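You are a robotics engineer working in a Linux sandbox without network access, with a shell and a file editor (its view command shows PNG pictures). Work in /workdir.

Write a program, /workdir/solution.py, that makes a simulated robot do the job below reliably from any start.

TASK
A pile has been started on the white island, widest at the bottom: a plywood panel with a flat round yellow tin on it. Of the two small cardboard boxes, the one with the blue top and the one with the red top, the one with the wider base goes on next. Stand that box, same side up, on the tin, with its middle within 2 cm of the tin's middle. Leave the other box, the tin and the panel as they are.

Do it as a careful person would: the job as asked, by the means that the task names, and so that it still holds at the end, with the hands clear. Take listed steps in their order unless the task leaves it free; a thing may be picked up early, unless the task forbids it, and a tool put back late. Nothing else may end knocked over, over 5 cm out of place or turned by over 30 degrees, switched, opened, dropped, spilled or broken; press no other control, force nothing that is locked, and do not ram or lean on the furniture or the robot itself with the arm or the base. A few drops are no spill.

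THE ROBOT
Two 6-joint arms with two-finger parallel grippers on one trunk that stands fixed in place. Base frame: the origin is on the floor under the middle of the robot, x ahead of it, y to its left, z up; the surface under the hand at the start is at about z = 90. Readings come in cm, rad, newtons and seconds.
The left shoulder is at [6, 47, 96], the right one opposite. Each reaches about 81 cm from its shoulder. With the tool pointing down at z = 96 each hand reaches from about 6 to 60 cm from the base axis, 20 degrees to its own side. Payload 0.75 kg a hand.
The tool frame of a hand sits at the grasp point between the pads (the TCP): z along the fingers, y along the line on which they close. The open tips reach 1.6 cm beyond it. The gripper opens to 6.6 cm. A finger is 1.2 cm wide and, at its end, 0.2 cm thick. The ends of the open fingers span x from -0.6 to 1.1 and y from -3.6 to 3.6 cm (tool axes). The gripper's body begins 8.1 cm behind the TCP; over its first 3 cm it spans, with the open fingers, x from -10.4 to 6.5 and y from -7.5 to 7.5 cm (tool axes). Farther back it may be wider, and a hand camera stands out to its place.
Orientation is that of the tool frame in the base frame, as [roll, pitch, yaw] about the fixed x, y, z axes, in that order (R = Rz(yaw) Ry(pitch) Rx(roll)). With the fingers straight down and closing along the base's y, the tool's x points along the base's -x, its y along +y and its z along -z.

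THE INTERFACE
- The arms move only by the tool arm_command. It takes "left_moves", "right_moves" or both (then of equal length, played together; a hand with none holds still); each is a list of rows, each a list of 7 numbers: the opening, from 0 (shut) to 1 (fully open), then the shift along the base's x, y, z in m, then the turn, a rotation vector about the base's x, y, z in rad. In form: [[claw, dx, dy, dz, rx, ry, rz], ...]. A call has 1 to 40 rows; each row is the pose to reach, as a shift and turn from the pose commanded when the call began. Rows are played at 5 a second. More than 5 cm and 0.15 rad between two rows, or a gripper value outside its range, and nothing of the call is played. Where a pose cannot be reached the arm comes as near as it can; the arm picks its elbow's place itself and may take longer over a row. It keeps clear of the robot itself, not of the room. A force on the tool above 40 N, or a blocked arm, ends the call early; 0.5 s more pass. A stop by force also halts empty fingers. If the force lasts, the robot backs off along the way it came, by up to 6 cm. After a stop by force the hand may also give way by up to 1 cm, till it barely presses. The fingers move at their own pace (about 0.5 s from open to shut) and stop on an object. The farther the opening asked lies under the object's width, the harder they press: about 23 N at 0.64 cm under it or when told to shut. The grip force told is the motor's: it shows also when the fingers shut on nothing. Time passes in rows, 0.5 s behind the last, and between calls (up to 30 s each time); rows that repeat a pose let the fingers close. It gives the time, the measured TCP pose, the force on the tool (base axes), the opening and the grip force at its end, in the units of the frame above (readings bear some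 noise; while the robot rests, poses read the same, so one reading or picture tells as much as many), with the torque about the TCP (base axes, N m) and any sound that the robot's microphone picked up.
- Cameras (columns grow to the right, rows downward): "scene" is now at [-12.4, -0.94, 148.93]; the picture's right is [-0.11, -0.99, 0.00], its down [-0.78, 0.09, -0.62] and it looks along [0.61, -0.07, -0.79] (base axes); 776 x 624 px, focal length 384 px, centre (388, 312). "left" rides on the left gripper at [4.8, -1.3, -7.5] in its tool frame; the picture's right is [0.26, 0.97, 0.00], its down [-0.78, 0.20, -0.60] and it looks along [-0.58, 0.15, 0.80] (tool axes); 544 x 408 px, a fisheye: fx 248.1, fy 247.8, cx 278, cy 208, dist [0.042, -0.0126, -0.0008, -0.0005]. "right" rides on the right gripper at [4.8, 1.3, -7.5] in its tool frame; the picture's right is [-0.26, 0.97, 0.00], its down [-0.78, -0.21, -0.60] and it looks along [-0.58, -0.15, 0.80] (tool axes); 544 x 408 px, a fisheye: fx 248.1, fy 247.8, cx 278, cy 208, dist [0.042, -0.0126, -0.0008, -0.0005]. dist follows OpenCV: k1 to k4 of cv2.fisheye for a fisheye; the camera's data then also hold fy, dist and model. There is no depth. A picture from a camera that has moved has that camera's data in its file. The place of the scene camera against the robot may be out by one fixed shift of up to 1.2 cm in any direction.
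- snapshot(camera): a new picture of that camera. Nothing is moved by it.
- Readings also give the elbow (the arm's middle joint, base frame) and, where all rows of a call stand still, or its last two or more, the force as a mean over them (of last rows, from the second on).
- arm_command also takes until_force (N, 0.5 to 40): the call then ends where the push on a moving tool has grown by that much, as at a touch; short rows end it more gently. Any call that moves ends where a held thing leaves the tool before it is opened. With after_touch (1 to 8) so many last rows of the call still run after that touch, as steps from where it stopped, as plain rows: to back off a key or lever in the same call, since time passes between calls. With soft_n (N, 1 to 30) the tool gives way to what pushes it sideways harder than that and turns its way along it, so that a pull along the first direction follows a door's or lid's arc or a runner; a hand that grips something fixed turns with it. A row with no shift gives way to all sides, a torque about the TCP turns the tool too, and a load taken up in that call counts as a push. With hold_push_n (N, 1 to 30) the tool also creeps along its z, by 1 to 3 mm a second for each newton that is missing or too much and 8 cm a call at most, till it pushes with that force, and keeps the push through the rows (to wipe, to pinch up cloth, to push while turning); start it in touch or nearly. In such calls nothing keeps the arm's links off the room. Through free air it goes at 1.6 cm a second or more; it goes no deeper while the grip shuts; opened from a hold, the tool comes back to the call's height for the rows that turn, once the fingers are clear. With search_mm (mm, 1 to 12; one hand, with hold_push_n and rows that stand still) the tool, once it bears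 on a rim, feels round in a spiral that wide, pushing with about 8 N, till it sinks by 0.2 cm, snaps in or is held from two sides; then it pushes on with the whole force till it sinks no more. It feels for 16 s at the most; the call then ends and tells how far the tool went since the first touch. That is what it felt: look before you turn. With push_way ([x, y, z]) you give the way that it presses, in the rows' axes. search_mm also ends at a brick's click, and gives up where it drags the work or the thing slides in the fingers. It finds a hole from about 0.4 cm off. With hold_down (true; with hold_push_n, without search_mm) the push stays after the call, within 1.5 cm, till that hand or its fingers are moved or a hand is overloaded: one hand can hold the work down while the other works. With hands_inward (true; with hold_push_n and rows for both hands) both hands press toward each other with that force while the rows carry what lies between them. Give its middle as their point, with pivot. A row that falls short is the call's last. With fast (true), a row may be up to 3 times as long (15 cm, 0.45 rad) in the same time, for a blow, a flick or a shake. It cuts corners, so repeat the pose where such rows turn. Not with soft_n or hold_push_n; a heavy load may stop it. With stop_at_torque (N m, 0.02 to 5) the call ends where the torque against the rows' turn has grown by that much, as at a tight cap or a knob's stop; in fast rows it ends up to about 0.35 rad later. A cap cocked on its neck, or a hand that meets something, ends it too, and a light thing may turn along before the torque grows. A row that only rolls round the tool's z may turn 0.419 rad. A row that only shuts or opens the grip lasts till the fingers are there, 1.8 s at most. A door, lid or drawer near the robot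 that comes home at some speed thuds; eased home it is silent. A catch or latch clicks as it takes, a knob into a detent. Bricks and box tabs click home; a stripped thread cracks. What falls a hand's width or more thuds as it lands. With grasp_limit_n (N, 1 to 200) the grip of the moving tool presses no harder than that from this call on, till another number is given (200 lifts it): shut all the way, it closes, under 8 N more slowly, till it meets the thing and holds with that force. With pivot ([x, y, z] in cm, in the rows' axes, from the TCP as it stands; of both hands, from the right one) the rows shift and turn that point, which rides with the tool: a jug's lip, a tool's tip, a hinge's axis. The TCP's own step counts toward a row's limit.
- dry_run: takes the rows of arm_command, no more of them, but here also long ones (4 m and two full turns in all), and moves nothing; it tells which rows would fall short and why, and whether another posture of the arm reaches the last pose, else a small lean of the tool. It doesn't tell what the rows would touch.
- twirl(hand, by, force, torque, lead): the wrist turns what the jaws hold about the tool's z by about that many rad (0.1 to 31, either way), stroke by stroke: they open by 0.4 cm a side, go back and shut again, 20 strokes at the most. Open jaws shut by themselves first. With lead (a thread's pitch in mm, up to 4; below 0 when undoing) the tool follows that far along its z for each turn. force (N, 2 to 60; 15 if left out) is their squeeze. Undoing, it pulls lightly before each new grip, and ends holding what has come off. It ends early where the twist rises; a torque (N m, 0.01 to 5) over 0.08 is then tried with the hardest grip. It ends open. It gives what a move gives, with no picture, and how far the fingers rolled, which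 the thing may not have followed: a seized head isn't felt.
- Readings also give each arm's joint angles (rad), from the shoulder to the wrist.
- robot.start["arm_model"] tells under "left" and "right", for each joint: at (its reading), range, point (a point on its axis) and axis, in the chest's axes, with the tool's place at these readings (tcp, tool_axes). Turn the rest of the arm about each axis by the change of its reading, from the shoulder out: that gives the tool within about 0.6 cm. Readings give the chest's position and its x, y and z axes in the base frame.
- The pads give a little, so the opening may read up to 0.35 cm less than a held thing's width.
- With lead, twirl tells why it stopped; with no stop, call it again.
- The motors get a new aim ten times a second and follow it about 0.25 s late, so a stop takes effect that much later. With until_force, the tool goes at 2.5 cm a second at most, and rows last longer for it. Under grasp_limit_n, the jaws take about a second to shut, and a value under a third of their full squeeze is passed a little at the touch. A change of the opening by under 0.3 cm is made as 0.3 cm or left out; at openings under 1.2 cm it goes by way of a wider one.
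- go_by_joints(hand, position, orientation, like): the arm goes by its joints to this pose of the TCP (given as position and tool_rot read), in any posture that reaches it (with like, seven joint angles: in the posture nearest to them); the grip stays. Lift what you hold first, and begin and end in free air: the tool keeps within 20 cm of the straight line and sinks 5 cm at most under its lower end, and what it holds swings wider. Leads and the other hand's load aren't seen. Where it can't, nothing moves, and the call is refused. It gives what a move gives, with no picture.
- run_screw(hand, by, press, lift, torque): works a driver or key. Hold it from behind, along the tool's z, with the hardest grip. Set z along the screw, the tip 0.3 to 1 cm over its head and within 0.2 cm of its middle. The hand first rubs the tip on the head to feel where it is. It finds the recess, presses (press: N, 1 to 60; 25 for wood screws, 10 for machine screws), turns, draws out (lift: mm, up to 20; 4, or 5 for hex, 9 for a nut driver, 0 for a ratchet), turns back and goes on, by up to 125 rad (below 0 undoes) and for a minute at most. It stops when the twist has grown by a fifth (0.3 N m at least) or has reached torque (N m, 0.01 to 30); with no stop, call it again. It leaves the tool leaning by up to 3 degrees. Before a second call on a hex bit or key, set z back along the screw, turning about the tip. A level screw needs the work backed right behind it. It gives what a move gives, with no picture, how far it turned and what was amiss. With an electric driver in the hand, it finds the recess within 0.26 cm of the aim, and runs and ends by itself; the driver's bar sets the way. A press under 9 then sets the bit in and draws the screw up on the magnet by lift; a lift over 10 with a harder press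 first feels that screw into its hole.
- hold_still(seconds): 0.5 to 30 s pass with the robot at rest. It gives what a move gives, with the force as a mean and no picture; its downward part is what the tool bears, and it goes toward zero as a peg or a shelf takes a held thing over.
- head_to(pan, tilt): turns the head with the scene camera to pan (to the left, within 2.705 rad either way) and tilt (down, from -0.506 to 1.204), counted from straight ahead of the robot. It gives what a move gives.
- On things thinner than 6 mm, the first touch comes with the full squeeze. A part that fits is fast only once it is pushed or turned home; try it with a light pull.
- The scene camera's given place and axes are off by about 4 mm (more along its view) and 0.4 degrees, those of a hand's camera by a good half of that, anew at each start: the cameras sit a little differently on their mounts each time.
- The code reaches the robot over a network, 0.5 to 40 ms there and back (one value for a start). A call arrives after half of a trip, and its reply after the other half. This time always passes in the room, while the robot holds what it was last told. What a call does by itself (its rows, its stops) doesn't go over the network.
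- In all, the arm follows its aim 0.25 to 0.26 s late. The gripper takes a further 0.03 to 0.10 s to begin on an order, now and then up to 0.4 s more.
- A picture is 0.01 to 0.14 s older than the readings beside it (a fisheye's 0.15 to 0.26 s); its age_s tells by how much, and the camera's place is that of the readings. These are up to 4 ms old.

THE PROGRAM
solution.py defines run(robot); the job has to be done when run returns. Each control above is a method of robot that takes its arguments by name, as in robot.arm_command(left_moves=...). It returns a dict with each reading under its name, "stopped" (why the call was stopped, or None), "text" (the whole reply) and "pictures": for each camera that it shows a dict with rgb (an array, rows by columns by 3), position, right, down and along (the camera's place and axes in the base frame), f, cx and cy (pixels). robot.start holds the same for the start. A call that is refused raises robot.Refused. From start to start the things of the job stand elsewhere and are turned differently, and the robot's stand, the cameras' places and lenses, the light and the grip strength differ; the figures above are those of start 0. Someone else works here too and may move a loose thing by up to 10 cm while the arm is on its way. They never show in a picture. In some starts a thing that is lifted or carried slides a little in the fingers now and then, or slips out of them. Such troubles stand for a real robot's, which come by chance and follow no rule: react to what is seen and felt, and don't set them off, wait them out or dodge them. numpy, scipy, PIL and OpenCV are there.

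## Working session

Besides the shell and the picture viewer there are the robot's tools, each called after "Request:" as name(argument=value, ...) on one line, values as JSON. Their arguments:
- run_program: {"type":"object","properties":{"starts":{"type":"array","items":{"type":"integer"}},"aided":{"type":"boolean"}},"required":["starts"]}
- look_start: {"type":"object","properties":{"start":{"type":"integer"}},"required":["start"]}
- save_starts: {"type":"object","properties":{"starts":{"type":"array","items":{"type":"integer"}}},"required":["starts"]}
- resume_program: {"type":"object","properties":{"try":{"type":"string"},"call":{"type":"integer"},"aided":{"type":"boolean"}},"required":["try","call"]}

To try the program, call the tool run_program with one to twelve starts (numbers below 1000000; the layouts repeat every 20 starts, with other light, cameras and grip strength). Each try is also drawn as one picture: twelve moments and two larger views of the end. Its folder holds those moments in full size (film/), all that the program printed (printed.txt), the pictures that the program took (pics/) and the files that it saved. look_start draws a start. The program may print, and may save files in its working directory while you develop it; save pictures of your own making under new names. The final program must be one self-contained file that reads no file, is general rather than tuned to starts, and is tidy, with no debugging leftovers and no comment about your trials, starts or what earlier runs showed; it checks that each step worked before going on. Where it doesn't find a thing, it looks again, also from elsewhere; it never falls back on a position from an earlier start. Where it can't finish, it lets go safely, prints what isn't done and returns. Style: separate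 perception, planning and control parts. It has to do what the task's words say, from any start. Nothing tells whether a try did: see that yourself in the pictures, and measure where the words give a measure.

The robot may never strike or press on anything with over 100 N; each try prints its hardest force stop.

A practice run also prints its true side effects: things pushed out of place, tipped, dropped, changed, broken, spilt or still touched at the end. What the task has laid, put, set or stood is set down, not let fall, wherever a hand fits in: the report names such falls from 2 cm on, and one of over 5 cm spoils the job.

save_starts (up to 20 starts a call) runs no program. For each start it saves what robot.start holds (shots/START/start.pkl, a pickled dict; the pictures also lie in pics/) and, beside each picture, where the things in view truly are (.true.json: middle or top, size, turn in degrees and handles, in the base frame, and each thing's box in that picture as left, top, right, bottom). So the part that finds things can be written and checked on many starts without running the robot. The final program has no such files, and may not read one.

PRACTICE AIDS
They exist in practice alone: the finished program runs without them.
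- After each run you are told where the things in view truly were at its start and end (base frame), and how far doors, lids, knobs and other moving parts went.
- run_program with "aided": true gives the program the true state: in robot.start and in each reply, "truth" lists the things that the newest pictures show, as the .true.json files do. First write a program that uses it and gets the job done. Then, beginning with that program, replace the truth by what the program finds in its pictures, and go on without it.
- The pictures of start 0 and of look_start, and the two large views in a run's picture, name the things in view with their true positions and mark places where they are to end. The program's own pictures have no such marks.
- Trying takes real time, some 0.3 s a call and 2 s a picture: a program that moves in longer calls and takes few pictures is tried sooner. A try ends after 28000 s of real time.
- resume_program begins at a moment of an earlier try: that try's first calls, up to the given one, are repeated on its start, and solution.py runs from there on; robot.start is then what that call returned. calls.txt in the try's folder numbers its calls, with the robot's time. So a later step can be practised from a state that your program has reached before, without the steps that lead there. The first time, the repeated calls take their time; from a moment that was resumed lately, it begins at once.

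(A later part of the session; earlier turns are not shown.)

Request:
run_program(starts=[1000,1001,1002,1003,1004,1005,1006,1007,1008,1009])

```text
start 1000: the program ran to its end; ended at 106 s after 84 calls; force stops 0; side effects: none; picture: runs/020_start1000/film.png
truly, at the start (base frame, cm): 16 mm screw box middle [15.0, -11.7, 92.5], turned -45.0 degrees; wax tin middle [24.7, 8.5, 92.2], turned -135.0 degrees; plywood back middle [24.7, 8.5, 90.6], turned -43.0 degrees; moisture meter switch middle [33.1, 21.8, 94.1], turned to 0.0 degrees (shut 0.0, open 90.0); moisture meter middle [35.9, 19.3, 91.4], turned -132.0 degrees; staple gun lever middle [45.9, -21.0, 103.0], turned to -0.0 degrees (shut 0.0, open 22.0); plywood cleat middle [37.8, -3.9, 90.9], turned -138.0 degrees; staple gun middle [44.9, -20.1, 95.5], turned -132.0 degrees; cover cap box middle [5.7, 0.0, 94.2], turned -135.0 degrees; clamp carton middle [51.1, 31.8, 95.5], turned -60.0 degrees
truly, at the end (base frame, cm): 16 mm screw box middle [24.4, 8.7, 95.6], turned -87.0 degrees; wax tin middle [24.8, 8.5, 92.2], turned -135.0 degrees; moisture meter switch middle [33.1, 21.8, 94.1], turned to 0.0 degrees (shut 0.0, open 90.0); staple gun lever middle [45.9, -21.0, 103.0], turned to -0.0 degrees (shut 0.0, open 22.0); moisture meter middle [35.9, 19.3, 91.4], turned -132.0 degrees; staple gun middle [44.9, -20.1, 95.5], turned -132.0 degrees; plywood back middle [24.7, 8.5, 90.6], turned -43.0 degrees; clamp carton middle [51.1, 31.8, 95.5], turned -60.0 degrees; cover cap box middle [5.7, 0.0, 94.2], turned -135.0 degrees; plywood cleat middle [37.8, -3.9, 90.9], turned -138.0 degrees
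truly, parts that move: moisture meter switch turns from 0 (shut) to 90 (open) degrees: 0 at the start, 0 to 0 on the way, 0 at the end; staple gun lever turns from 0 (shut) to 22 (open) degrees: -0 at the start, -0 to -0 on the way, -0 at the end
The blue box has the wider base: 8.6 x 6.1 cm against 7.1 x 4.6 cm.
The box slid 2.3 cm in the fingers.
Setback: the box hangs by its rim and is put down to be taken anew.
Setback: the box is not where it was seen.
Done: the box stands on the tin, 0.5 cm from its middle.

start 1001: the program ran to its end; ended at 52 s after 47 calls; force stops 0; side effects: none; picture: runs/020_start1001/film.png
truly, at the start (base frame, cm): 16 mm screw box middle [17.9, -22.4, 92.5], turned -45.0 degrees; wax tin middle [28.3, 5.0, 92.2], turned -135.0 degrees; staple gun lever middle [49.4, -24.6, 103.0], turned to -0.0 degrees (shut 0.0, open 22.0); staple gun middle [48.4, -23.7, 95.5], turned -132.0 degrees; clamp carton middle [54.6, 28.2, 95.5], turned -60.0 degrees; moisture meter switch middle [36.7, 18.3, 94.1], turned to 0.0 degrees (shut 0.0, open 90.0); oak rail middle [67.5, -42.8, 90.9], turned -47.0 degrees; moisture meter middle [39.4, 15.8, 91.4], turned -132.0 degrees; plywood cleat middle [41.4, -7.4, 90.9], turned -138.0 degrees
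truly, at the end (base frame, cm): 16 mm screw box middle [27.6, 5.0, 95.6], turned -87.0 degrees; wax tin middle [28.3, 5.0, 92.2], turned -135.0 degrees; moisture meter switch middle [36.7, 18.3, 94.1], turned to 0.0 degrees (shut 0.0, open 90.0); staple gun lever middle [49.4, -24.6, 103.0], turned to -0.0 degrees (shut 0.0, open 22.0); moisture meter middle [39.4, 15.8, 91.4], turned -132.0 degrees; staple gun middle [48.4, -23.7, 95.5], turned -132.0 degrees; cover cap box middle [9.2, -3.5, 94.2], turned -135.0 degrees; plywood back middle [28.3, 5.0, 90.6], turned -43.0 degrees; clamp carton middle [54.6, 28.2, 95.5], turned -60.0 degrees; plywood cleat middle [41.4, -7.4, 90.9], turned -138.0 degrees
truly, parts that move: staple gun lever turns from 0 (shut) to 22 (open) degrees: -0 at the start, -0 to -0 on the way, -0 at the end; moisture meter switch turns from 0 (shut) to 90 (open) degrees: 0 at the start, 0 to 0 on the way, 0 at the end
The blue box has the wider base: 8.4 x 6.0 cm against 7.1 x 4.6 cm.
Done: the box stands on the tin, 0.7 cm from its middle.

start 1002: the program ran to its end; ended at 53 s after 44 calls; force stops 0; side effects: none; picture: runs/020_start1002/film.png
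truly, at the start (base frame, cm): 16 mm screw box middle [18.8, -10.3, 92.5], turned -45.0 degrees; wax tin middle [24.7, 15.6, 92.2], turned -135.0 degrees; plywood back middle [24.7, 15.6, 90.6], turned -43.0 degrees; staple gun lever middle [45.9, -14.0, 103.0], turned to -0.0 degrees (shut 0.0, open 22.0); staple gun middle [44.9, -13.1, 95.5], turned -132.0 degrees; plywood cleat middle [37.8, 3.2, 90.9], turned -138.0 degrees; moisture meter switch middle [33.1, 28.9, 94.1], turned to 0.0 degrees (shut 0.0, open 90.0); moisture meter middle [35.9, 26.4, 91.4], turned -132.0 degrees; cover cap box middle [5.7, 7.1, 94.2], turned -135.0 degrees; clamp carton middle [51.1, 38.8, 95.5], turned -60.0 degrees
truly, at the end (base frame, cm): 16 mm screw box middle [24.8, 15.6, 95.6], turned -92.0 degrees; wax tin middle [24.8, 15.6, 92.2], turned -135.0 degrees; moisture meter switch middle [33.1, 28.9, 94.1], turned to 0.0 degrees (shut 0.0, open 90.0); moisture meter middle [35.9, 26.4, 91.4], turned -132.0 degrees; plywood back middle [24.7, 15.6, 90.6], turned -43.0 degrees; staple gun lever middle [45.9, -14.0, 103.0], turned to -0.0 degrees (shut 0.0, open 22.0); clamp carton middle [51.1, 38.8, 95.5], turned -60.0 degrees; cover cap box middle [5.7, 7.1, 94.2], turned -135.0 degrees; staple gun middle [44.9, -13.1, 95.5], turned -132.0 degrees; plywood cleat middle [37.8, 3.2, 90.9], turned -138.0 degrees
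truly, parts that move: staple gun lever turns from 0 (shut) to 22 (open) degrees: -0 at the start, -0 to -0 on the way, -0 at the end; moisture meter switch turns from 0 (shut) to 90 (open) degrees: 0 at the start, 0 to 0 on the way, 0 at the end
The blue box has the wider base: 8.6 x 6.1 cm against 7.1 x 4.6 cm.
Done: the box stands on the tin, 0.2 cm from its middle.

start 1003: the program ran to its end; ended at 53 s after 47 calls; force stops 0; side effects: none; picture: runs/020_start1003/film.png
truly, at the start (base frame, cm): 16 mm screw box middle [6.9, -12.1, 92.5], turned -45.0 degrees; wax tin middle [28.3, 12.0, 92.2], turned -135.0 degrees; plywood back middle [28.3, 12.0, 90.6], turned -43.0 degrees; staple gun lever middle [49.4, -17.5, 103.0], turned to -0.0 degrees (shut 0.0, open 22.0); moisture meter switch middle [36.7, 25.3, 94.1], turned to 0.0 degrees (shut 0.0, open 90.0); plywood cleat middle [41.4, -0.3, 90.9], turned -138.0 degrees; cover cap box middle [9.2, 3.5, 94.2], turned -135.0 degrees; staple gun middle [48.4, -16.6, 95.5], turned -132.0 degrees; moisture meter middle [39.4, 22.8, 91.4], turned -132.0 degrees; clamp carton middle [54.6, 35.3, 95.5], turned -60.0 degrees
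truly, at the end (base frame, cm): 16 mm screw box middle [28.8, 12.4, 95.6], turned -90.0 degrees; wax tin middle [28.3, 12.1, 92.2], turned -135.0 degrees; moisture meter switch middle [36.7, 25.3, 94.1], turned to 0.0 degrees (shut 0.0, open 90.0); moisture meter middle [39.4, 22.8, 91.4], turned -132.0 degrees; plywood back middle [28.3, 12.0, 90.6], turned -43.0 degrees; staple gun lever middle [49.4, -17.5, 103.0], turned to -0.0 degrees (shut 0.0, open 22.0); cover cap box middle [9.2, 3.5, 94.2], turned -135.0 degrees; clamp carton middle [54.6, 35.3, 95.5], turned -60.0 degrees; staple gun middle [48.4, -16.6, 95.5], turned -132.0 degrees
truly, parts that move: staple gun lever turns from 0 (shut) to 22 (open) degrees: -0 at the start, -0 to -0 on the way, -0 at the end; moisture meter switch turns from 0 (shut) to 90 (open) degrees: 0 at the start, 0 to 0 on the way, 0 at the end
The blue box has the wider base: 8.5 x 6.1 cm against 7.2 x 4.6 cm.
Done: the box stands on the tin, 0.5 cm from its middle.

start 1004: the program ran to its end; ended at 53 s after 44 calls; force stops 0; side effects: none; picture: runs/020_start1004/film.png
truly, at the start (base frame, cm): 16 mm screw box middle [12.4, -10.7, 92.5], turned -45.0 degrees; wax tin middle [24.7, 8.5, 92.2], turned -135.0 degrees; plywood back middle [24.7, 8.5, 90.6], turned -43.0 degrees; moisture meter switch middle [33.1, 21.8, 94.1], turned to 0.0 degrees (shut 0.0, open 90.0); staple gun lever middle [45.9, -21.0, 103.0], turned to -0.0 degrees (shut 0.0, open 22.0); moisture meter middle [35.9, 19.3, 91.4], turned -132.0 degrees; plywood cleat middle [37.8, -3.9, 90.9], turned -138.0 degrees; staple gun middle [44.9, -20.1, 95.5], turned -132.0 degrees; cover cap box middle [5.7, 0.0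, 94.2], turned -135.0 degrees; clamp carton middle [51.1, 31.8, 95.5], turned -60.0 degrees
truly, at the end (base frame, cm): 16 mm screw box middle [24.8, 8.6, 95.6], turned -90.0 degrees; wax tin middle [24.7, 8.5, 92.2], turned -135.0 degrees; moisture meter switch middle [33.1, 21.8, 94.1], turned to 0.0 degrees (shut 0.0, open 90.0); staple gun lever middle [45.9, -21.0, 103.0], turned to -0.0 degrees (shut 0.0, open 22.0); moisture meter middle [35.9, 19.3, 91.4], turned -132.0 degrees; staple gun middle [44.9, -20.1, 95.5], turned -132.0 degrees; plywood back middle [24.7, 8.5, 90.6], turned -43.0 degrees; clamp carton middle [51.1, 31.8, 95.5], turned -60.0 degrees; cover cap box middle [5.7, 0.0, 94.2], turned -135.0 degrees
truly, parts that move: moisture meter switch turns from 0 (shut) to 90 (open) degrees: 0 at the start, 0 to 0 on the way, 0 at the end; staple gun lever turns from 0 (shut) to 22 (open) degrees: -0 at the start, -0 to -0 on the way, -0 at the end
The blue box has the wider base: 8.5 x 6.0 cm against 7.0 x 4.6 cm.
Done: the box stands on the tin, 0.1 cm from its middle.

start 1005: the program ran to its end; ended at 52 s after 45 calls; force stops 0; side effects: none; picture: runs/020_start1005/film.png
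truly, at the start (base frame, cm): 16 mm screw box middle [13.9, -10.2, 92.5], turned -45.0 degrees; wax tin middle [31.8, 8.5, 92.2], turned -135.0 degrees; plywood back middle [31.8, 8.5, 90.6], turned -43.0 degrees; moisture meter switch middle [40.2, 21.8, 94.1], turned to 0.0 degrees (shut 0.0, open 90.0); staple gun lever middle [52.9, -21.0, 103.0], turned to -0.0 degrees (shut 0.0, open 22.0); cover cap box middle [12.7, 0.0, 94.2], turned -135.0 degrees; staple gun middle [51.9, -20.1, 95.5], turned -132.0 degrees; moisture meter middle [43.0, 19.3, 91.4], turned -132.0 degrees; plywood cleat middle [44.9, -3.9, 90.9], turned -138.0 degrees; clamp carton middle [58.1, 31.8, 95.5], turned -60.0 degrees
truly, at the end (base frame, cm): 16 mm screw box middle [31.9, 8.4, 95.6], turned -88.0 degrees; wax tin middle [31.8, 8.5, 92.2], turned -135.0 degrees; moisture meter switch middle [40.2, 21.8, 94.1], turned to 0.0 degrees (shut 0.0, open 90.0); moisture meter middle [43.0, 19.3, 91.4], turned -132.0 degrees; staple gun lever middle [52.9, -21.0, 103.0], turned to -0.0 degrees (shut 0.0, open 22.0); plywood back middle [31.8, 8.5, 90.6], turned -43.0 degrees; staple gun middle [51.9, -20.1, 95.5], turned -132.0 degrees; cover cap box middle [12.7, 0.0, 94.2], turned -135.0 degrees; clamp carton middle [58.1, 31.8, 95.5], turned -60.0 degrees
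truly, parts that move: moisture meter switch turns from 0 (shut) to 90 (open) degrees: 0 at the start, 0 to 0 on the way, 0 at the end; staple gun lever turns from 0 (shut) to 22 (open) degrees: -0 at the start, -0 to -0 on the way, -0 at the end
The blue box has the wider base: 8.5 x 6.1 cm against 7.0 x 4.5 cm.
Done: the box stands on the tin, 0.1 cm from its middle.

start 1006: the program ran to its end; ended at 71 s after 59 calls; force stops 0; side effects: none; picture: runs/020_start1006/film.png
truly, at the start (base frame, cm): 16 mm screw box middle [13.1, -16.2, 92.5], turned -45.0 degrees; wax tin middle [24.7, 8.5, 92.2], turned -135.0 degrees; staple gun lever middle [45.9, -21.0, 103.0], turned to -0.0 degrees (shut 0.0, open 22.0); plywood back middle [24.7, 8.5, 90.6], turned -43.0 degrees; staple gun middle [44.9, -20.1, 95.5], turned -132.0 degrees; moisture meter switch middle [33.1, 21.8, 94.1], turned to 0.0 degrees (shut 0.0, open 90.0); moisture meter middle [35.9, 19.3, 91.4], turned -132.0 degrees; plywood cleat middle [37.8, -3.9, 90.9], turned -138.0 degrees; cover cap box middle [5.7, 0.0, 94.2], turned -135.0 degrees; clamp carton middle [51.1, 31.8, 95.5], turned -60.0 degrees; oak rail middle [64.0, -39.2, 90.9], turned -47.0 degrees
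truly, at the end (base frame, cm): 16 mm screw box middle [24.8, 8.8, 95.6], turned -90.0 degrees; wax tin middle [24.8, 8.5, 92.2], turned -135.0 degrees; moisture meter switch middle [33.1, 21.8, 94.1], turned to 0.0 degrees (shut 0.0, open 90.0); staple gun lever middle [45.9, -21.0, 103.0], turned to -0.0 degrees (shut 0.0, open 22.0); moisture meter middle [35.9, 19.3, 91.4], turned -132.0 degrees; staple gun middle [44.9, -20.1, 95.5], turned -132.0 degrees; plywood back middle [24.7, 8.5, 90.6], turned -43.0 degrees; clamp carton middle [51.1, 31.8, 95.5], turned -60.0 degrees; cover cap box middle [5.7, 0.0, 94.2], turned -135.0 degrees
truly, parts that move: staple gun lever turns from 0 (shut) to 22 (open) degrees: -0 at the start, -0 to -0 on the way, -0 at the end; moisture meter switch turns from 0 (shut) to 90 (open) degrees: 0 at the start, 0 to 0 on the way, 0 at the end
The blue box has the wider base: 8.5 x 6.0 cm against 7.1 x 4.6 cm.
Setback: the box is not where it was seen.
Done: the box stands on the tin, 0.3 cm from its middle.

start 1007: the program ran to its end; ended at 51 s after 42 calls; force stops 0; side effects: none; picture: runs/020_start1007/film.png
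truly, at the start (base frame, cm): 16 mm screw box middle [20.3, -7.6, 92.5], turned -45.0 degrees; wax tin middle [31.8, 8.5, 92.2], turned -135.0 degrees; plywood back middle [31.8, 8.5, 90.6], turned -43.0 degrees; moisture meter switch middle [40.2, 21.8, 94.1], turned to 0.0 degrees (shut 0.0, open 90.0); cover cap box middle [12.7, 0.0, 94.2], turned -135.0 degrees; moisture meter middle [43.0, 19.3, 91.4], turned -132.0 degrees; plywood cleat middle [44.9, -3.9, 90.9], turned -138.0 degrees; staple gun lever middle [52.9, -21.0, 103.0], turned to -0.0 degrees (shut 0.0, open 22.0); staple gun middle [51.9, -20.1, 95.5], turned -132.0 degrees; clamp carton middle [58.1, 31.8, 95.5], turned -60.0 degrees
truly, at the end (base frame, cm): 16 mm screw box middle [31.6, 8.7, 95.6], turned -93.0 degrees; wax tin middle [31.8, 8.5, 92.2], turned -135.0 degrees; moisture meter switch middle [40.2, 21.8, 94.1], turned to 0.0 degrees (shut 0.0, open 90.0); moisture meter middle [43.0, 19.3, 91.4], turned -132.0 degrees; staple gun lever middle [52.9, -21.0, 103.0], turned to -0.0 degrees (shut 0.0, open 22.0); plywood back middle [31.8, 8.5, 90.6], turned -43.0 degrees; staple gun middle [51.9, -20.1, 95.5], turned -132.0 degrees; cover cap box middle [12.7, 0.0, 94.2], turned -135.0 degrees
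truly, parts that move: moisture meter switch turns from 0 (shut) to 90 (open) degrees: 0 at the start, 0 to 0 on the way, 0 at the end; staple gun lever turns from 0 (shut) to 22 (open) degrees: -0 at the start, -0 to -0 on the way, -0 at the end
The blue box has the wider base: 8.5 x 6.0 cm against 7.1 x 4.7 cm.
Done: the box stands on the tin, 0.4 cm from its middle.

start 1008: the program ran to its end; ended at 84 s after 62 calls; force stops 0; side effects: none; picture: runs/020_start1008/film.png
truly, at the start (base frame, cm): 16 mm screw box middle [24.8, -6.8, 92.5], turned -45.0 degrees; wax tin middle [24.7, 15.6, 92.2], turned -135.0 degrees; staple gun lever middle [45.9, -13.9, 103.0], turned to -0.0 degrees (shut 0.0, open 22.0); moisture meter switch middle [33.1, 28.9, 94.1], turned to 0.0 degrees (shut 0.0, open 90.0); staple gun middle [44.9, -13.0, 95.5], turned -132.0 degrees; plywood cleat middle [37.8, 3.2, 90.9], turned -138.0 degrees; moisture meter middle [35.9, 26.4, 91.4], turned -132.0 degrees; plywood back middle [24.7, 15.6, 90.6], turned -43.0 degrees; cover cap box middle [5.7, 7.1, 94.2], turned -135.0 degrees; clamp carton middle [51.1, 38.8, 95.5], turned -60.0 degrees
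truly, at the end (base frame, cm): 16 mm screw box middle [24.9, 15.8, 95.6], turned -92.0 degrees; wax tin middle [24.7, 15.6, 92.2], turned -135.0 degrees; moisture meter switch middle [33.1, 28.9, 94.1], turned to 0.0 degrees (shut 0.0, open 90.0); moisture meter middle [35.9, 26.4, 91.4], turned -132.0 degrees; plywood back middle [24.7, 15.6, 90.6], turned -43.0 degrees; staple gun lever middle [45.9, -13.9, 103.0], turned to -0.0 degrees (shut 0.0, open 22.0); clamp carton middle [51.1, 38.8, 95.5], turned -60.0 degrees; cover cap box middle [5.7, 7.1, 94.2], turned -135.0 degrees; staple gun middle [44.9, -13.0, 95.5], turned -132.0 degrees
truly, parts that move: staple gun lever turns from 0 (shut) to 22 (open) degrees: -0 at the start, -0 to -0 on the way, -0 at the end; moisture meter switch turns from 0 (shut) to 90 (open) degrees: 0 at the start, 0 to 0 on the way, 0 at the end
The blue box has the wider base: 8.6 x 6.1 cm against 7.1 x 4.6 cm.
Setback: the hand's camera does not see the box where it should be.
Done: the box stands on the tin, 0.4 cm from its middle.

start 1009: the program ran to its end; ended at 77 s after 55 calls; force stops 0; side effects: none; picture: runs/020_start1009/film.png
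truly, at the start (base frame, cm): 16 mm screw box middle [18.2, -7.9, 92.5], turned -45.0 degrees; wax tin middle [24.7, 15.6, 92.2], turned -135.0 degrees; moisture meter switch middle [33.1, 28.9, 94.1], turned to 0.0 degrees (shut 0.0, open 90.0); moisture meter middle [35.9, 26.4, 91.4], turned -132.0 degrees; staple gun lever middle [45.9, -14.0, 103.0], turned to -0.0 degrees (shut 0.0, open 22.0); plywood cleat middle [37.8, 3.2, 90.9], turned -138.0 degrees; staple gun middle [44.9, -13.1, 95.5], turned -132.0 degrees; plywood back middle [24.7, 15.6, 90.6], turned -43.0 degrees; clamp carton middle [51.1, 38.8, 95.5], turned -60.0 degrees; cover cap box middle [5.7, 7.1, 94.2], turned -135.0 degrees; cordless drill middle [72.1, 7.0, 99.6], turned 41.0 degrees; drill trigger middle [72.8, 6.2, 101.8], slid to -0.0 (shut 0.0, open 1.2)
truly, at the end (base frame, cm): 16 mm screw box middle [24.8, 15.4, 95.6], turned -14.0 degrees; wax tin middle [24.8, 15.6, 92.2], turned -135.0 degrees; moisture meter switch middle [33.1, 28.9, 94.1], turned to 0.0 degrees (shut 0.0, open 90.0); moisture meter middle [35.9, 26.4, 91.4], turned -132.0 degrees; plywood back middle [24.7, 15.6, 90.6], turned -43.0 degrees; staple gun lever middle [45.9, -14.0, 103.0], turned to -0.0 degrees (shut 0.0, open 22.0); clamp carton middle [51.1, 38.8, 95.5], turned -60.0 degrees; cover cap box middle [5.7, 7.1, 94.2], turned -135.0 degrees; staple gun middle [44.9, -13.1, 95.5], turned -132.0 degrees
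truly, parts that move: moisture meter switch turns from 0 (shut) to 90 (open) degrees: 0 at the start, 0 to 0 on the way, 0 at the end; staple gun lever turns from 0 (shut) to 22 (open) degrees: -0 at the start, -0 to -0 on the way, -0 at the end; drill trigger slides from 0 (shut) to 12 (open) mm: -0 at the start, -0 to -0 on the way, -0 at the end
The blue box has the wider base: 8.7 x 6.1 cm against 7.2 x 4.6 cm.
Setback: the hand's camera does not see the box where it should be.
Done: the box stands on the tin, 0.4 cm from its middle.
```

View /workdir/runs/020_start1008/film.png

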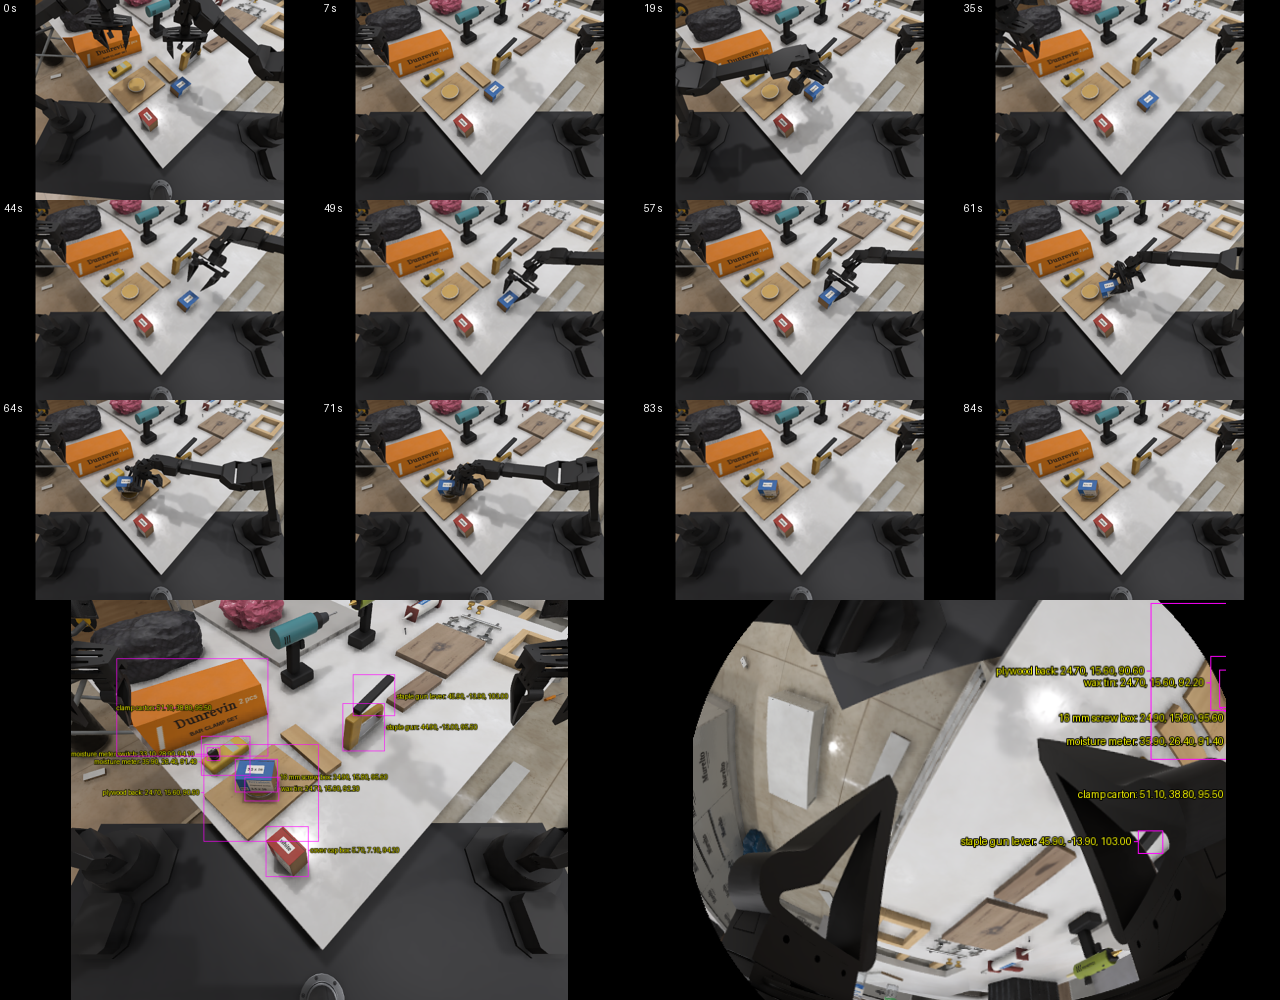

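View /workdir/runs/020_start1000/film.png

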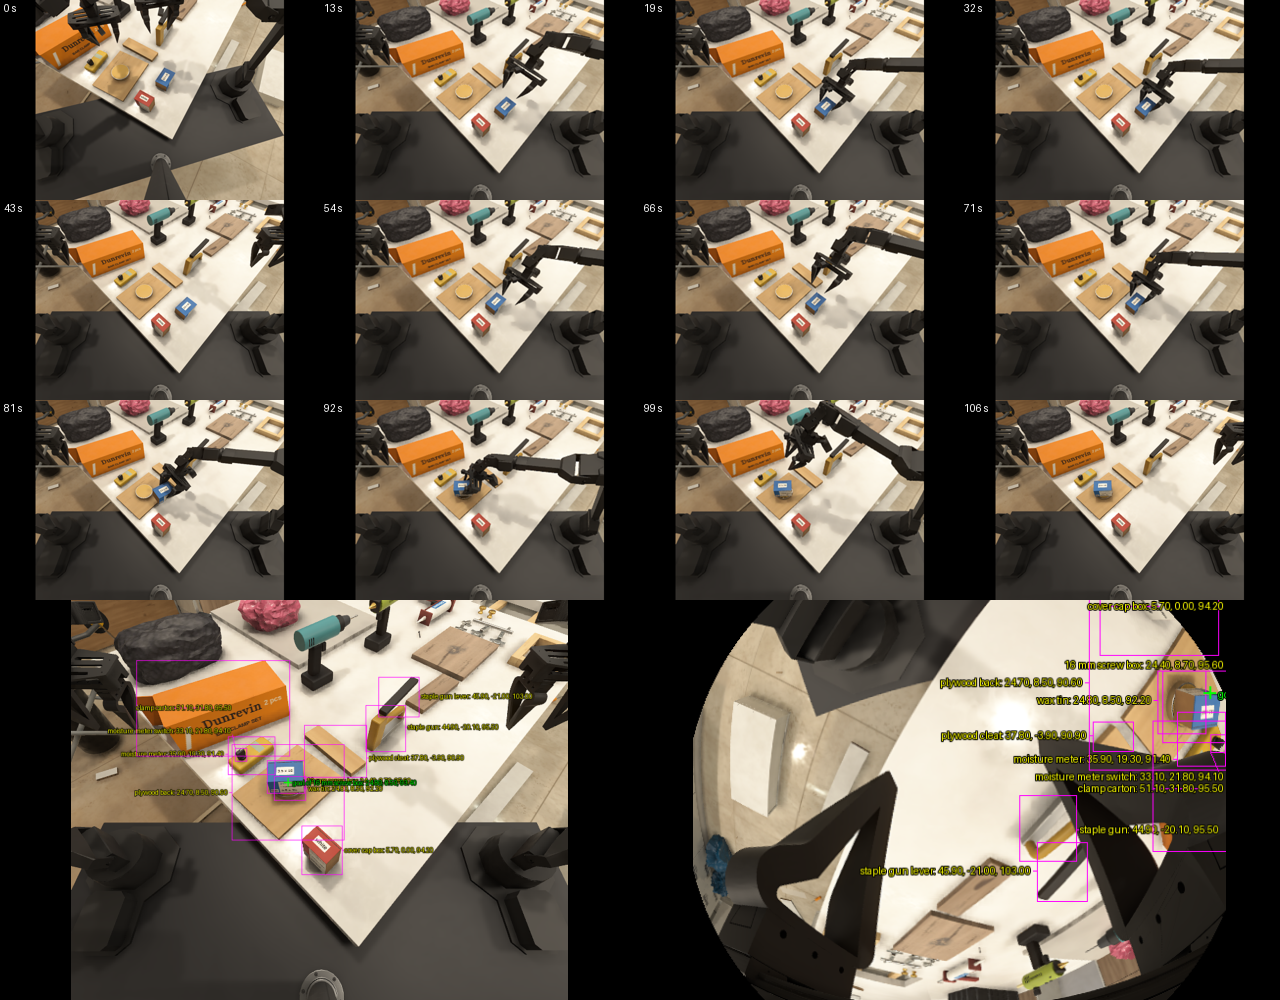

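```bash
cd /workdir && sed -i '/^MAX_OPENING = /d' dev/p3_plan.py && printf '\n' >> dev/p3_plan.py && python3 dev/final.py && grep -n "^# ---" -B3 solution.py | tail -4 && md5sum solution.py && cp solution.py dev/solution_final_a.py
```

```text
1232 lines; longest 113 ; blank runs 0
751-    return min(plans, key=lambda plan: plan.cost, default=None)
752-
753-
754:# ------------------------------------------------------------------- control
e6c3d874497fa806e21ac292e80b0815  solution.py
```

Request:
run_program(starts=[1010,1011,1012,1013,1014,1015,1016,1017,1018,1019])

```text
start 1010: the program ran to its end; ended at 51 s after 42 calls; force stops 0; side effects: none; picture: runs/021_start1010/film.png
truly, at the start (base frame, cm): 16 mm screw box middle [20.2, -16.0, 92.5], turned -45.0 degrees; wax tin middle [28.3, 4.9, 92.2], turned -135.0 degrees; plywood back middle [28.3, 4.9, 90.6], turned -43.0 degrees; moisture meter switch middle [36.7, 18.3, 94.1], turned to 0.0 degrees (shut 0.0, open 90.0); staple gun lever middle [49.4, -24.6, 103.0], turned to -0.0 degrees (shut 0.0, open 22.0); moisture meter middle [39.4, 15.8, 91.4], turned -132.0 degrees; plywood cleat middle [41.4, -7.4, 90.9], turned -138.0 degrees; cover cap box middle [9.2, -3.5, 94.2], turned -135.0 degrees; staple gun middle [48.4, -23.7, 95.5], turned -132.0 degrees; clamp carton middle [54.6, 28.2, 95.5], turned -60.0 degrees
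truly, at the end (base frame, cm): 16 mm screw box middle [28.0, 5.0, 95.6], turned -87.0 degrees; wax tin middle [28.3, 5.0, 92.2], turned -135.0 degrees; moisture meter switch middle [36.7, 18.3, 94.1], turned to 0.0 degrees (shut 0.0, open 90.0); staple gun lever middle [49.4, -24.6, 103.0], turned to -0.0 degrees (shut 0.0, open 22.0); moisture meter middle [39.4, 15.8, 91.4], turned -132.0 degrees; staple gun middle [48.4, -23.7, 95.5], turned -132.0 degrees; plywood back middle [28.3, 5.0, 90.6], turned -43.0 degrees; cover cap box middle [9.2, -3.5, 94.2], turned -135.0 degrees; clamp carton middle [54.6, 28.2, 95.5], turned -60.0 degrees; plywood cleat middle [41.4, -7.4, 90.9], turned -138.0 degrees
truly, parts that move: moisture meter switch turns from 0 (shut) to 90 (open) degrees: 0 at the start, 0 to 0 on the way, 0 at the end; staple gun lever turns from 0 (shut) to 22 (open) degrees: -0 at the start, -0 to -0 on the way, -0 at the end
The blue box has the wider base: 8.4 x 6.0 cm against 7.0 x 4.5 cm.
Done: the box stands on the tin, 0.3 cm from its middle.

start 1011: the program ran to its end; ended at 114 s after 93 calls; force stops 0; side effects: none; picture: runs/021_start1011/film.png
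truly, at the start (base frame, cm): 16 mm screw box middle [13.6, -17.3, 92.5], turned -45.0 degrees; wax tin middle [31.8, 8.5, 92.2], turned -135.0 degrees; plywood back middle [31.8, 8.5, 90.6], turned -43.0 degrees; cover cap box middle [12.7, 0.0, 94.2], turned -135.0 degrees; staple gun lever middle [52.9, -21.0, 103.0], turned to -0.0 degrees (shut 0.0, open 22.0); moisture meter switch middle [40.2, 21.8, 94.1], turned to 0.0 degrees (shut 0.0, open 90.0); staple gun middle [51.9, -20.1, 95.5], turned -132.0 degrees; plywood cleat middle [44.9, -3.9, 90.9], turned -138.0 degrees; moisture meter middle [43.0, 19.3, 91.4], turned -132.0 degrees; clamp carton middle [58.1, 31.8, 95.5], turned -60.0 degrees
truly, at the end (base frame, cm): 16 mm screw box middle [31.6, 8.5, 95.6], turned -92.0 degrees; wax tin middle [31.8, 8.5, 92.2], turned -135.0 degrees; moisture meter switch middle [40.2, 21.8, 94.1], turned to 0.0 degrees (shut 0.0, open 90.0); moisture meter middle [43.0, 19.3, 91.4], turned -132.0 degrees; staple gun lever middle [52.9, -21.0, 103.0], turned to -0.0 degrees (shut 0.0, open 22.0); plywood back middle [31.8, 8.5, 90.6], turned -43.0 degrees; staple gun middle [51.9, -20.1, 95.5], turned -132.0 degrees; cover cap box middle [12.7, 0.0, 94.2], turned -135.0 degrees
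truly, parts that move: staple gun lever turns from 0 (shut) to 22 (open) degrees: -0 at the start, -0 to -0 on the way, -0 at the end; moisture meter switch turns from 0 (shut) to 90 (open) degrees: 0 at the start, 0 to 0 on the way, 0 at the end
The blue box has the wider base: 8.4 x 5.9 cm against 7.0 x 4.5 cm.
Setback: the box slipped out of the fingers.
Setback: the box slipped out of the fingers.
The box slid 0.6 cm in the fingers.
Done: the box stands on the tin, 0.3 cm from its middle.

start 1012: the program ran to its end; ended at 54 s after 47 calls; force stops 0; side effects: none; picture: runs/021_start1012/film.png
truly, at the start (base frame, cm): 16 mm screw box middle [19.7, -18.7, 92.5], turned -45.0 degrees; wax tin middle [24.7, 8.5, 92.2], turned -135.0 degrees; staple gun lever middle [45.9, -21.0, 103.0], turned to -0.0 degrees (shut 0.0, open 22.0); staple gun middle [44.9, -20.1, 95.5], turned -132.0 degrees; plywood back middle [24.7, 8.5, 90.6], turned -43.0 degrees; plywood cleat middle [37.8, -3.9, 90.9], turned -138.0 degrees; moisture meter switch middle [33.1, 21.8, 94.1], turned to 0.0 degrees (shut 0.0, open 90.0); moisture meter middle [35.9, 19.3, 91.4], turned -132.0 degrees; cover cap box middle [5.7, 0.0, 94.2], turned -135.0 degrees; clamp carton middle [51.1, 31.8, 95.5], turned -60.0 degrees; cordless drill middle [72.1, 0.0, 99.6], turned 41.0 degrees; oak rail middle [64.0, -39.2, 90.9], turned -47.0 degrees; drill trigger middle [72.8, -0.9, 101.8], slid to -0.0 (shut 0.0, open 1.2)
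truly, at the end (base frame, cm): 16 mm screw box middle [24.6, 8.5, 95.6], turned -88.0 degrees; wax tin middle [24.7, 8.5, 92.2], turned -135.0 degrees; moisture meter switch middle [33.1, 21.8, 94.1], turned to 0.0 degrees (shut 0.0, open 90.0); staple gun lever middle [45.9, -21.0, 103.0], turned to -0.0 degrees (shut 0.0, open 22.0); moisture meter middle [35.9, 19.3, 91.4], turned -132.0 degrees; staple gun middle [44.9, -20.1, 95.5], turned -132.0 degrees; plywood back middle [24.7, 8.5, 90.6], turned -43.0 degrees; clamp carton middle [51.1, 31.8, 95.5], turned -60.0 degrees; cover cap box middle [5.7, 0.0, 94.2], turned -135.0 degrees
truly, parts that move: staple gun lever turns from 0 (shut) to 22 (open) degrees: -0 at the start, -0 to -0 on the way, -0 at the end; moisture meter switch turns from 0 (shut) to 90 (open) degrees: 0 at the start, 0 to 0 on the way, 0 at the end; drill trigger slides from 0 (shut) to 12 (open) mm: -0 at the start, -0 to -0 on the way, -0 at the end
The blue box has the wider base: 8.4 x 6.0 cm against 7.0 x 4.5 cm.
Done: the box stands on the tin, 0.2 cm from its middle.

start 1013: the program ran to its end; ended at 56 s after 47 calls; force stops 0; side effects: none; picture: runs/021_start1013/film.png
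truly, at the start (base frame, cm): 16 mm screw box middle [33.4, -19.4, 92.5], turned -45.0 degrees; wax tin middle [31.8, 8.5, 92.2], turned -135.0 degrees; plywood back middle [31.8, 8.5, 90.6], turned -43.0 degrees; cover cap box middle [12.7, 0.0, 94.2], turned -135.0 degrees; moisture meter switch middle [40.2, 21.8, 94.1], turned to 0.0 degrees (shut 0.0, open 90.0); staple gun lever middle [52.9, -21.0, 103.0], turned to -0.0 degrees (shut 0.0, open 22.0); moisture meter middle [43.0, 19.3, 91.4], turned -132.0 degrees; staple gun middle [51.9, -20.1, 95.5], turned -132.0 degrees; plywood cleat middle [44.9, -3.9, 90.9], turned -138.0 degrees; clamp carton middle [58.1, 31.8, 95.5], turned -60.0 degrees
truly, at the end (base frame, cm): 16 mm screw box middle [31.9, 8.5, 95.6], turned -86.0 degrees; wax tin middle [31.8, 8.5, 92.2], turned -135.0 degrees; moisture meter switch middle [40.2, 21.8, 94.1], turned to 0.0 degrees (shut 0.0, open 90.0); moisture meter middle [43.0, 19.3, 91.4], turned -132.0 degrees; staple gun lever middle [52.9, -21.0, 103.0], turned to -0.0 degrees (shut 0.0, open 22.0); plywood back middle [31.8, 8.5, 90.6], turned -43.0 degrees; staple gun middle [51.9, -20.1, 95.5], turned -132.0 degrees; cover cap box middle [12.7, 0.0, 94.2], turned -135.0 degrees; clamp carton middle [58.1, 31.8, 95.5], turned -60.0 degrees
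truly, parts that move: moisture meter switch turns from 0 (shut) to 90 (open) degrees: 0 at the start, 0 to 0 on the way, 0 at the end; staple gun lever turns from 0 (shut) to 22 (open) degrees: -0 at the start, -0 to -0 on the way, -0 at the end
The blue box has the wider base: 8.5 x 6.1 cm against 7.2 x 4.6 cm.
Done: the box stands on the tin, 0.2 cm from its middle.

start 1014: the program ran to its end; ended at 88 s after 68 calls; force stops 0; side effects: none; picture: runs/021_start1014/film.png
truly, at the start (base frame, cm): 16 mm screw box middle [27.5, -17.6, 92.5], turned -45.0 degrees; wax tin middle [24.7, 8.5, 92.2], turned -135.0 degrees; plywood back middle [24.7, 8.5, 90.6], turned -43.0 degrees; staple gun lever middle [45.9, -21.0, 103.0], turned to -0.0 degrees (shut 0.0, open 22.0); moisture meter switch middle [33.1, 21.8, 94.1], turned to 0.0 degrees (shut 0.0, open 90.0); moisture meter middle [35.9, 19.3, 91.4], turned -132.0 degrees; staple gun middle [44.9, -20.1, 95.5], turned -132.0 degrees; plywood cleat middle [37.8, -3.9, 90.9], turned -138.0 degrees; cover cap box middle [5.7, 0.0, 94.2], turned -135.0 degrees; clamp carton middle [51.1, 31.8, 95.5], turned -60.0 degrees
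truly, at the end (base frame, cm): 16 mm screw box middle [24.4, 8.7, 95.6], turned -92.0 degrees; wax tin middle [24.8, 8.5, 92.2], turned -135.0 degrees; moisture meter switch middle [33.1, 21.8, 94.1], turned to 0.0 degrees (shut 0.0, open 90.0); staple gun lever middle [45.9, -21.0, 103.0], turned to -0.0 degrees (shut 0.0, open 22.0); moisture meter middle [35.9, 19.3, 91.4], turned -132.0 degrees; staple gun middle [44.9, -20.1, 95.5], turned -132.0 degrees; plywood back middle [24.7, 8.5, 90.6], turned -43.0 degrees; clamp carton middle [51.1, 31.8, 95.5], turned -60.0 degrees; cover cap box middle [5.7, 0.0, 94.2], turned -135.0 degrees
truly, parts that move: staple gun lever turns from 0 (shut) to 22 (open) degrees: -0 at the start, -0 to -0 on the way, -0 at the end; moisture meter switch turns from 0 (shut) to 90 (open) degrees: 0 at the start, 0 to 0 on the way, 0 at the end
The blue box has the wider base: 8.5 x 6.1 cm against 7.1 x 4.6 cm.
Setback: the box is not where it was seen.
Done: the box stands on the tin, 0.4 cm from its middle.

start 1015: the program ran to its end; ended at 53 s after 44 calls; force stops 0; side effects: none; picture: runs/021_start1015/film.png
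truly, at the start (base frame, cm): 16 mm screw box middle [18.5, -11.8, 92.5], turned -45.0 degrees; wax tin middle [31.8, 8.5, 92.2], turned -135.0 degrees; plywood back middle [31.8, 8.5, 90.6], turned -43.0 degrees; cover cap box middle [12.7, 0.0, 94.2], turned -135.0 degrees; moisture meter switch middle [40.2, 21.8, 94.1], turned to 0.0 degrees (shut 0.0, open 90.0); moisture meter middle [43.0, 19.3, 91.4], turned -132.0 degrees; plywood cleat middle [44.9, -3.9, 90.9], turned -138.0 degrees; staple gun lever middle [52.9, -21.0, 103.0], turned to -0.0 degrees (shut 0.0, open 22.0); staple gun middle [51.9, -20.1, 95.5], turned -132.0 degrees; clamp carton middle [58.1, 31.8, 95.5], turned -60.0 degrees
truly, at the end (base frame, cm): 16 mm screw box middle [31.4, 8.2, 95.6], turned -89.0 degrees; wax tin middle [31.8, 8.5, 92.2], turned -135.0 degrees; moisture meter switch middle [40.2, 21.8, 94.1], turned to 0.0 degrees (shut 0.0, open 90.0); moisture meter middle [43.0, 19.3, 91.4], turned -132.0 degrees; staple gun lever middle [52.9, -21.0, 103.0], turned to -0.0 degrees (shut 0.0, open 22.0); plywood back middle [31.8, 8.5, 90.6], turned -43.0 degrees; staple gun middle [51.9, -20.1, 95.5], turned -132.0 degrees; cover cap box middle [12.7, 0.0, 94.2], turned -135.0 degrees
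truly, parts that move: moisture meter switch turns from 0 (shut) to 90 (open) degrees: 0 at the start, 0 to 0 on the way, 0 at the end; staple gun lever turns from 0 (shut) to 22 (open) degrees: -0 at the start, -0 to -0 on the way, -0 at the end
The blue box has the wider base: 8.5 x 6.0 cm against 7.1 x 4.6 cm.
Done: the box stands on the tin, 0.5 cm from its middle.

start 1016: the program ran to its end; ended at 55 s after 48 calls; force stops 0; side effects: none; picture: runs/021_start1016/film.png
truly, at the start (base frame, cm): 16 mm screw box middle [3.5, -12.1, 92.5], turned -45.0 degrees; wax tin middle [24.7, 8.5, 92.2], turned -135.0 degrees; staple gun lever middle [45.9, -21.0, 103.0], turned to -0.0 degrees (shut 0.0, open 22.0); plywood back middle [24.7, 8.5, 90.6], turned -43.0 degrees; staple gun middle [44.9, -20.1, 95.5], turned -132.0 degrees; moisture meter switch middle [33.1, 21.8, 94.1], turned to 0.0 degrees (shut 0.0, open 90.0); moisture meter middle [35.9, 19.3, 91.4], turned -132.0 degrees; plywood cleat middle [37.8, -3.9, 90.9], turned -138.0 degrees; cover cap box middle [5.7, 0.0, 94.2], turned -135.0 degrees; clamp carton middle [51.1, 31.8, 95.5], turned -60.0 degrees; oak rail middle [64.0, -39.2, 90.9], turned -47.0 degrees
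truly, at the end (base frame, cm): 16 mm screw box middle [24.4, 8.7, 95.6], turned -90.0 degrees; wax tin middle [24.7, 8.5, 92.2], turned -135.0 degrees; moisture meter switch middle [33.1, 21.8, 94.1], turned to 0.0 degrees (shut 0.0, open 90.0); staple gun lever middle [45.9, -21.0, 103.0], turned to -0.0 degrees (shut 0.0, open 22.0); moisture meter middle [35.9, 19.3, 91.4], turned -132.0 degrees; staple gun middle [44.9, -20.1, 95.5], turned -132.0 degrees; plywood back middle [24.7, 8.5, 90.6], turned -43.0 degrees; clamp carton middle [51.1, 31.8, 95.5], turned -60.0 degrees; cover cap box middle [5.7, 0.0, 94.2], turned -135.0 degrees
truly, parts that move: staple gun lever turns from 0 (shut) to 22 (open) degrees: -0 at the start, -0 to -0 on the way, -0 at the end; moisture meter switch turns from 0 (shut) to 90 (open) degrees: 0 at the start, 0 to 0 on the way, 0 at the end
The blue box has the wider base: 8.6 x 6.1 cm against 7.2 x 4.6 cm.
The box slid 0.9 cm in the fingers.
Done: the box stands on the tin, 0.5 cm from its middle.

start 1017: the program ran to its end; ended at 129 s after 101 calls; force stops 0; side effects: none; picture: runs/021_start1017/film.png
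truly, at the start (base frame, cm): 16 mm screw box middle [27.2, -6.8, 92.5], turned -45.0 degrees; wax tin middle [31.8, 8.5, 92.2], turned -135.0 degrees; moisture meter switch middle [40.2, 21.8, 94.1], turned to 0.0 degrees (shut 0.0, open 90.0); plywood back middle [31.8, 8.5, 90.6], turned -43.0 degrees; moisture meter middle [43.0, 19.3, 91.4], turned -132.0 degrees; cover cap box middle [12.7, 0.0, 94.2], turned -135.0 degrees; plywood cleat middle [44.9, -3.9, 90.9], turned -138.0 degrees; staple gun lever middle [52.9, -21.0, 103.0], turned to -0.0 degrees (shut 0.0, open 22.0); staple gun middle [51.9, -20.1, 95.5], turned -132.0 degrees; clamp carton middle [58.1, 31.8, 95.5], turned -60.0 degrees
truly, at the end (base frame, cm): 16 mm screw box middle [31.6, 8.3, 95.6], turned 23.0 degrees; wax tin middle [31.8, 8.5, 92.2], turned -135.0 degrees; moisture meter switch middle [40.2, 21.8, 94.1], turned to 0.0 degrees (shut 0.0, open 90.0); moisture meter middle [43.0, 19.3, 91.4], turned -132.0 degrees; staple gun lever middle [52.9, -21.0, 103.0], turned to -0.0 degrees (shut 0.0, open 22.0); plywood back middle [31.8, 8.5, 90.6], turned -43.0 degrees; staple gun middle [51.9, -20.1, 95.5], turned -132.0 degrees; cover cap box middle [12.7, 0.0, 94.2], turned -135.0 degrees
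truly, parts that move: moisture meter switch turns from 0 (shut) to 90 (open) degrees: 0 at the start, 0 to 0 on the way, 0 at the end; staple gun lever turns from 0 (shut) to 22 (open) degrees: -0 at the start, -0 to -0 on the way, -0 at the end
The blue box has the wider base: 8.6 x 6.1 cm against 7.2 x 4.6 cm.
Setback: the box is not where it was seen.
Done: the box stands on the tin, 0.2 cm from its middle.

start 1018: the program ran to its end; ended at 53 s after 44 calls; force stops 0; side effects: none; picture: runs/021_start1018/film.png
truly, at the start (base frame, cm): 16 mm screw box middle [21.9, -12.2, 92.5], turned -45.0 degrees; wax tin middle [24.7, 8.5, 92.2], turned -135.0 degrees; staple gun lever middle [45.9, -21.0, 103.0], turned to -0.0 degrees (shut 0.0, open 22.0); staple gun middle [44.9, -20.1, 95.5], turned -132.0 degrees; plywood back middle [24.7, 8.5, 90.6], turned -43.0 degrees; moisture meter switch middle [33.1, 21.8, 94.1], turned to 0.0 degrees (shut 0.0, open 90.0); plywood cleat middle [37.8, -3.9, 90.9], turned -138.0 degrees; moisture meter middle [35.9, 19.3, 91.4], turned -132.0 degrees; cover cap box middle [5.7, 0.0, 94.2], turned -135.0 degrees; clamp carton middle [51.1, 31.8, 95.5], turned -60.0 degrees; oak rail middle [64.0, -39.2, 90.9], turned -47.0 degrees
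truly, at the end (base frame, cm): 16 mm screw box middle [24.6, 8.6, 95.6], turned -87.0 degrees; wax tin middle [24.8, 8.5, 92.2], turned -135.0 degrees; moisture meter switch middle [33.1, 21.8, 94.1], turned to 0.0 degrees (shut 0.0, open 90.0); staple gun lever middle [45.9, -21.0, 103.0], turned to -0.0 degrees (shut 0.0, open 22.0); moisture meter middle [35.9, 19.3, 91.4], turned -132.0 degrees; staple gun middle [44.9, -20.1, 95.5], turned -132.0 degrees; plywood back middle [24.7, 8.5, 90.6], turned -43.0 degrees; clamp carton middle [51.1, 31.8, 95.5], turned -60.0 degrees; cover cap box middle [5.7, 0.0, 94.2], turned -135.0 degrees
truly, parts that move: staple gun lever turns from 0 (shut) to 22 (open) degrees: -0 at the start, -0 to -0 on the way, -0 at the end; moisture meter switch turns from 0 (shut) to 90 (open) degrees: 0 at the start, 0 to 0 on the way, 0 at the end
The blue box has the wider base: 8.5 x 6.0 cm against 7.0 x 4.5 cm.
Done: the box stands on the tin, 0.2 cm from its middle.

start 1019: the program ran to its end; ended at 55 s after 47 calls; force stops 0; side effects: none; picture: runs/021_start1019/film.png
truly, at the start (base frame, cm): 16 mm screw box middle [12.9, -13.2, 92.5], turned -45.0 degrees; wax tin middle [28.3, 12.0, 92.2], turned -135.0 degrees; plywood back middle [28.3, 12.0, 90.6], turned -43.0 degrees; moisture meter switch middle [36.7, 25.3, 94.1], turned to 0.0 degrees (shut 0.0, open 90.0); staple gun lever middle [49.4, -17.5, 103.0], turned to -0.0 degrees (shut 0.0, open 22.0); cover cap box middle [9.2, 3.5, 94.2], turned -135.0 degrees; moisture meter middle [39.4, 22.8, 91.4], turned -132.0 degrees; staple gun middle [48.4, -16.6, 95.5], turned -132.0 degrees; plywood cleat middle [41.4, -0.4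, 90.9], turned -138.0 degrees; clamp carton middle [54.6, 35.3, 95.5], turned -60.0 degrees
truly, at the end (base frame, cm): 16 mm screw box middle [28.7, 12.4, 95.6], turned -89.0 degrees; wax tin middle [28.3, 12.1, 92.2], turned -135.0 degrees; moisture meter switch middle [36.7, 25.3, 94.1], turned to 0.0 degrees (shut 0.0, open 90.0); moisture meter middle [39.4, 22.8, 91.4], turned -132.0 degrees; plywood back middle [28.3, 12.0, 90.6], turned -43.0 degrees; staple gun lever middle [49.4, -17.5, 103.0], turned to -0.0 degrees (shut 0.0, open 22.0); cover cap box middle [9.2, 3.5, 94.2], turned -135.0 degrees; staple gun middle [48.4, -16.6, 95.5], turned -132.0 degrees; clamp carton middle [54.6, 35.3, 95.5], turned -60.0 degrees
truly, parts that move: moisture meter switch turns from 0 (shut) to 90 (open) degrees: 0 at the start, 0 to 0 on the way, 0 at the end; staple gun lever turns from 0 (shut) to 22 (open) degrees: -0 at the start, -0 to -0 on the way, -0 at the end
The blue box has the wider base: 8.5 x 6.0 cm against 7.0 x 4.5 cm.
Done: the box stands on the tin, 0.8 cm from its middle.
```

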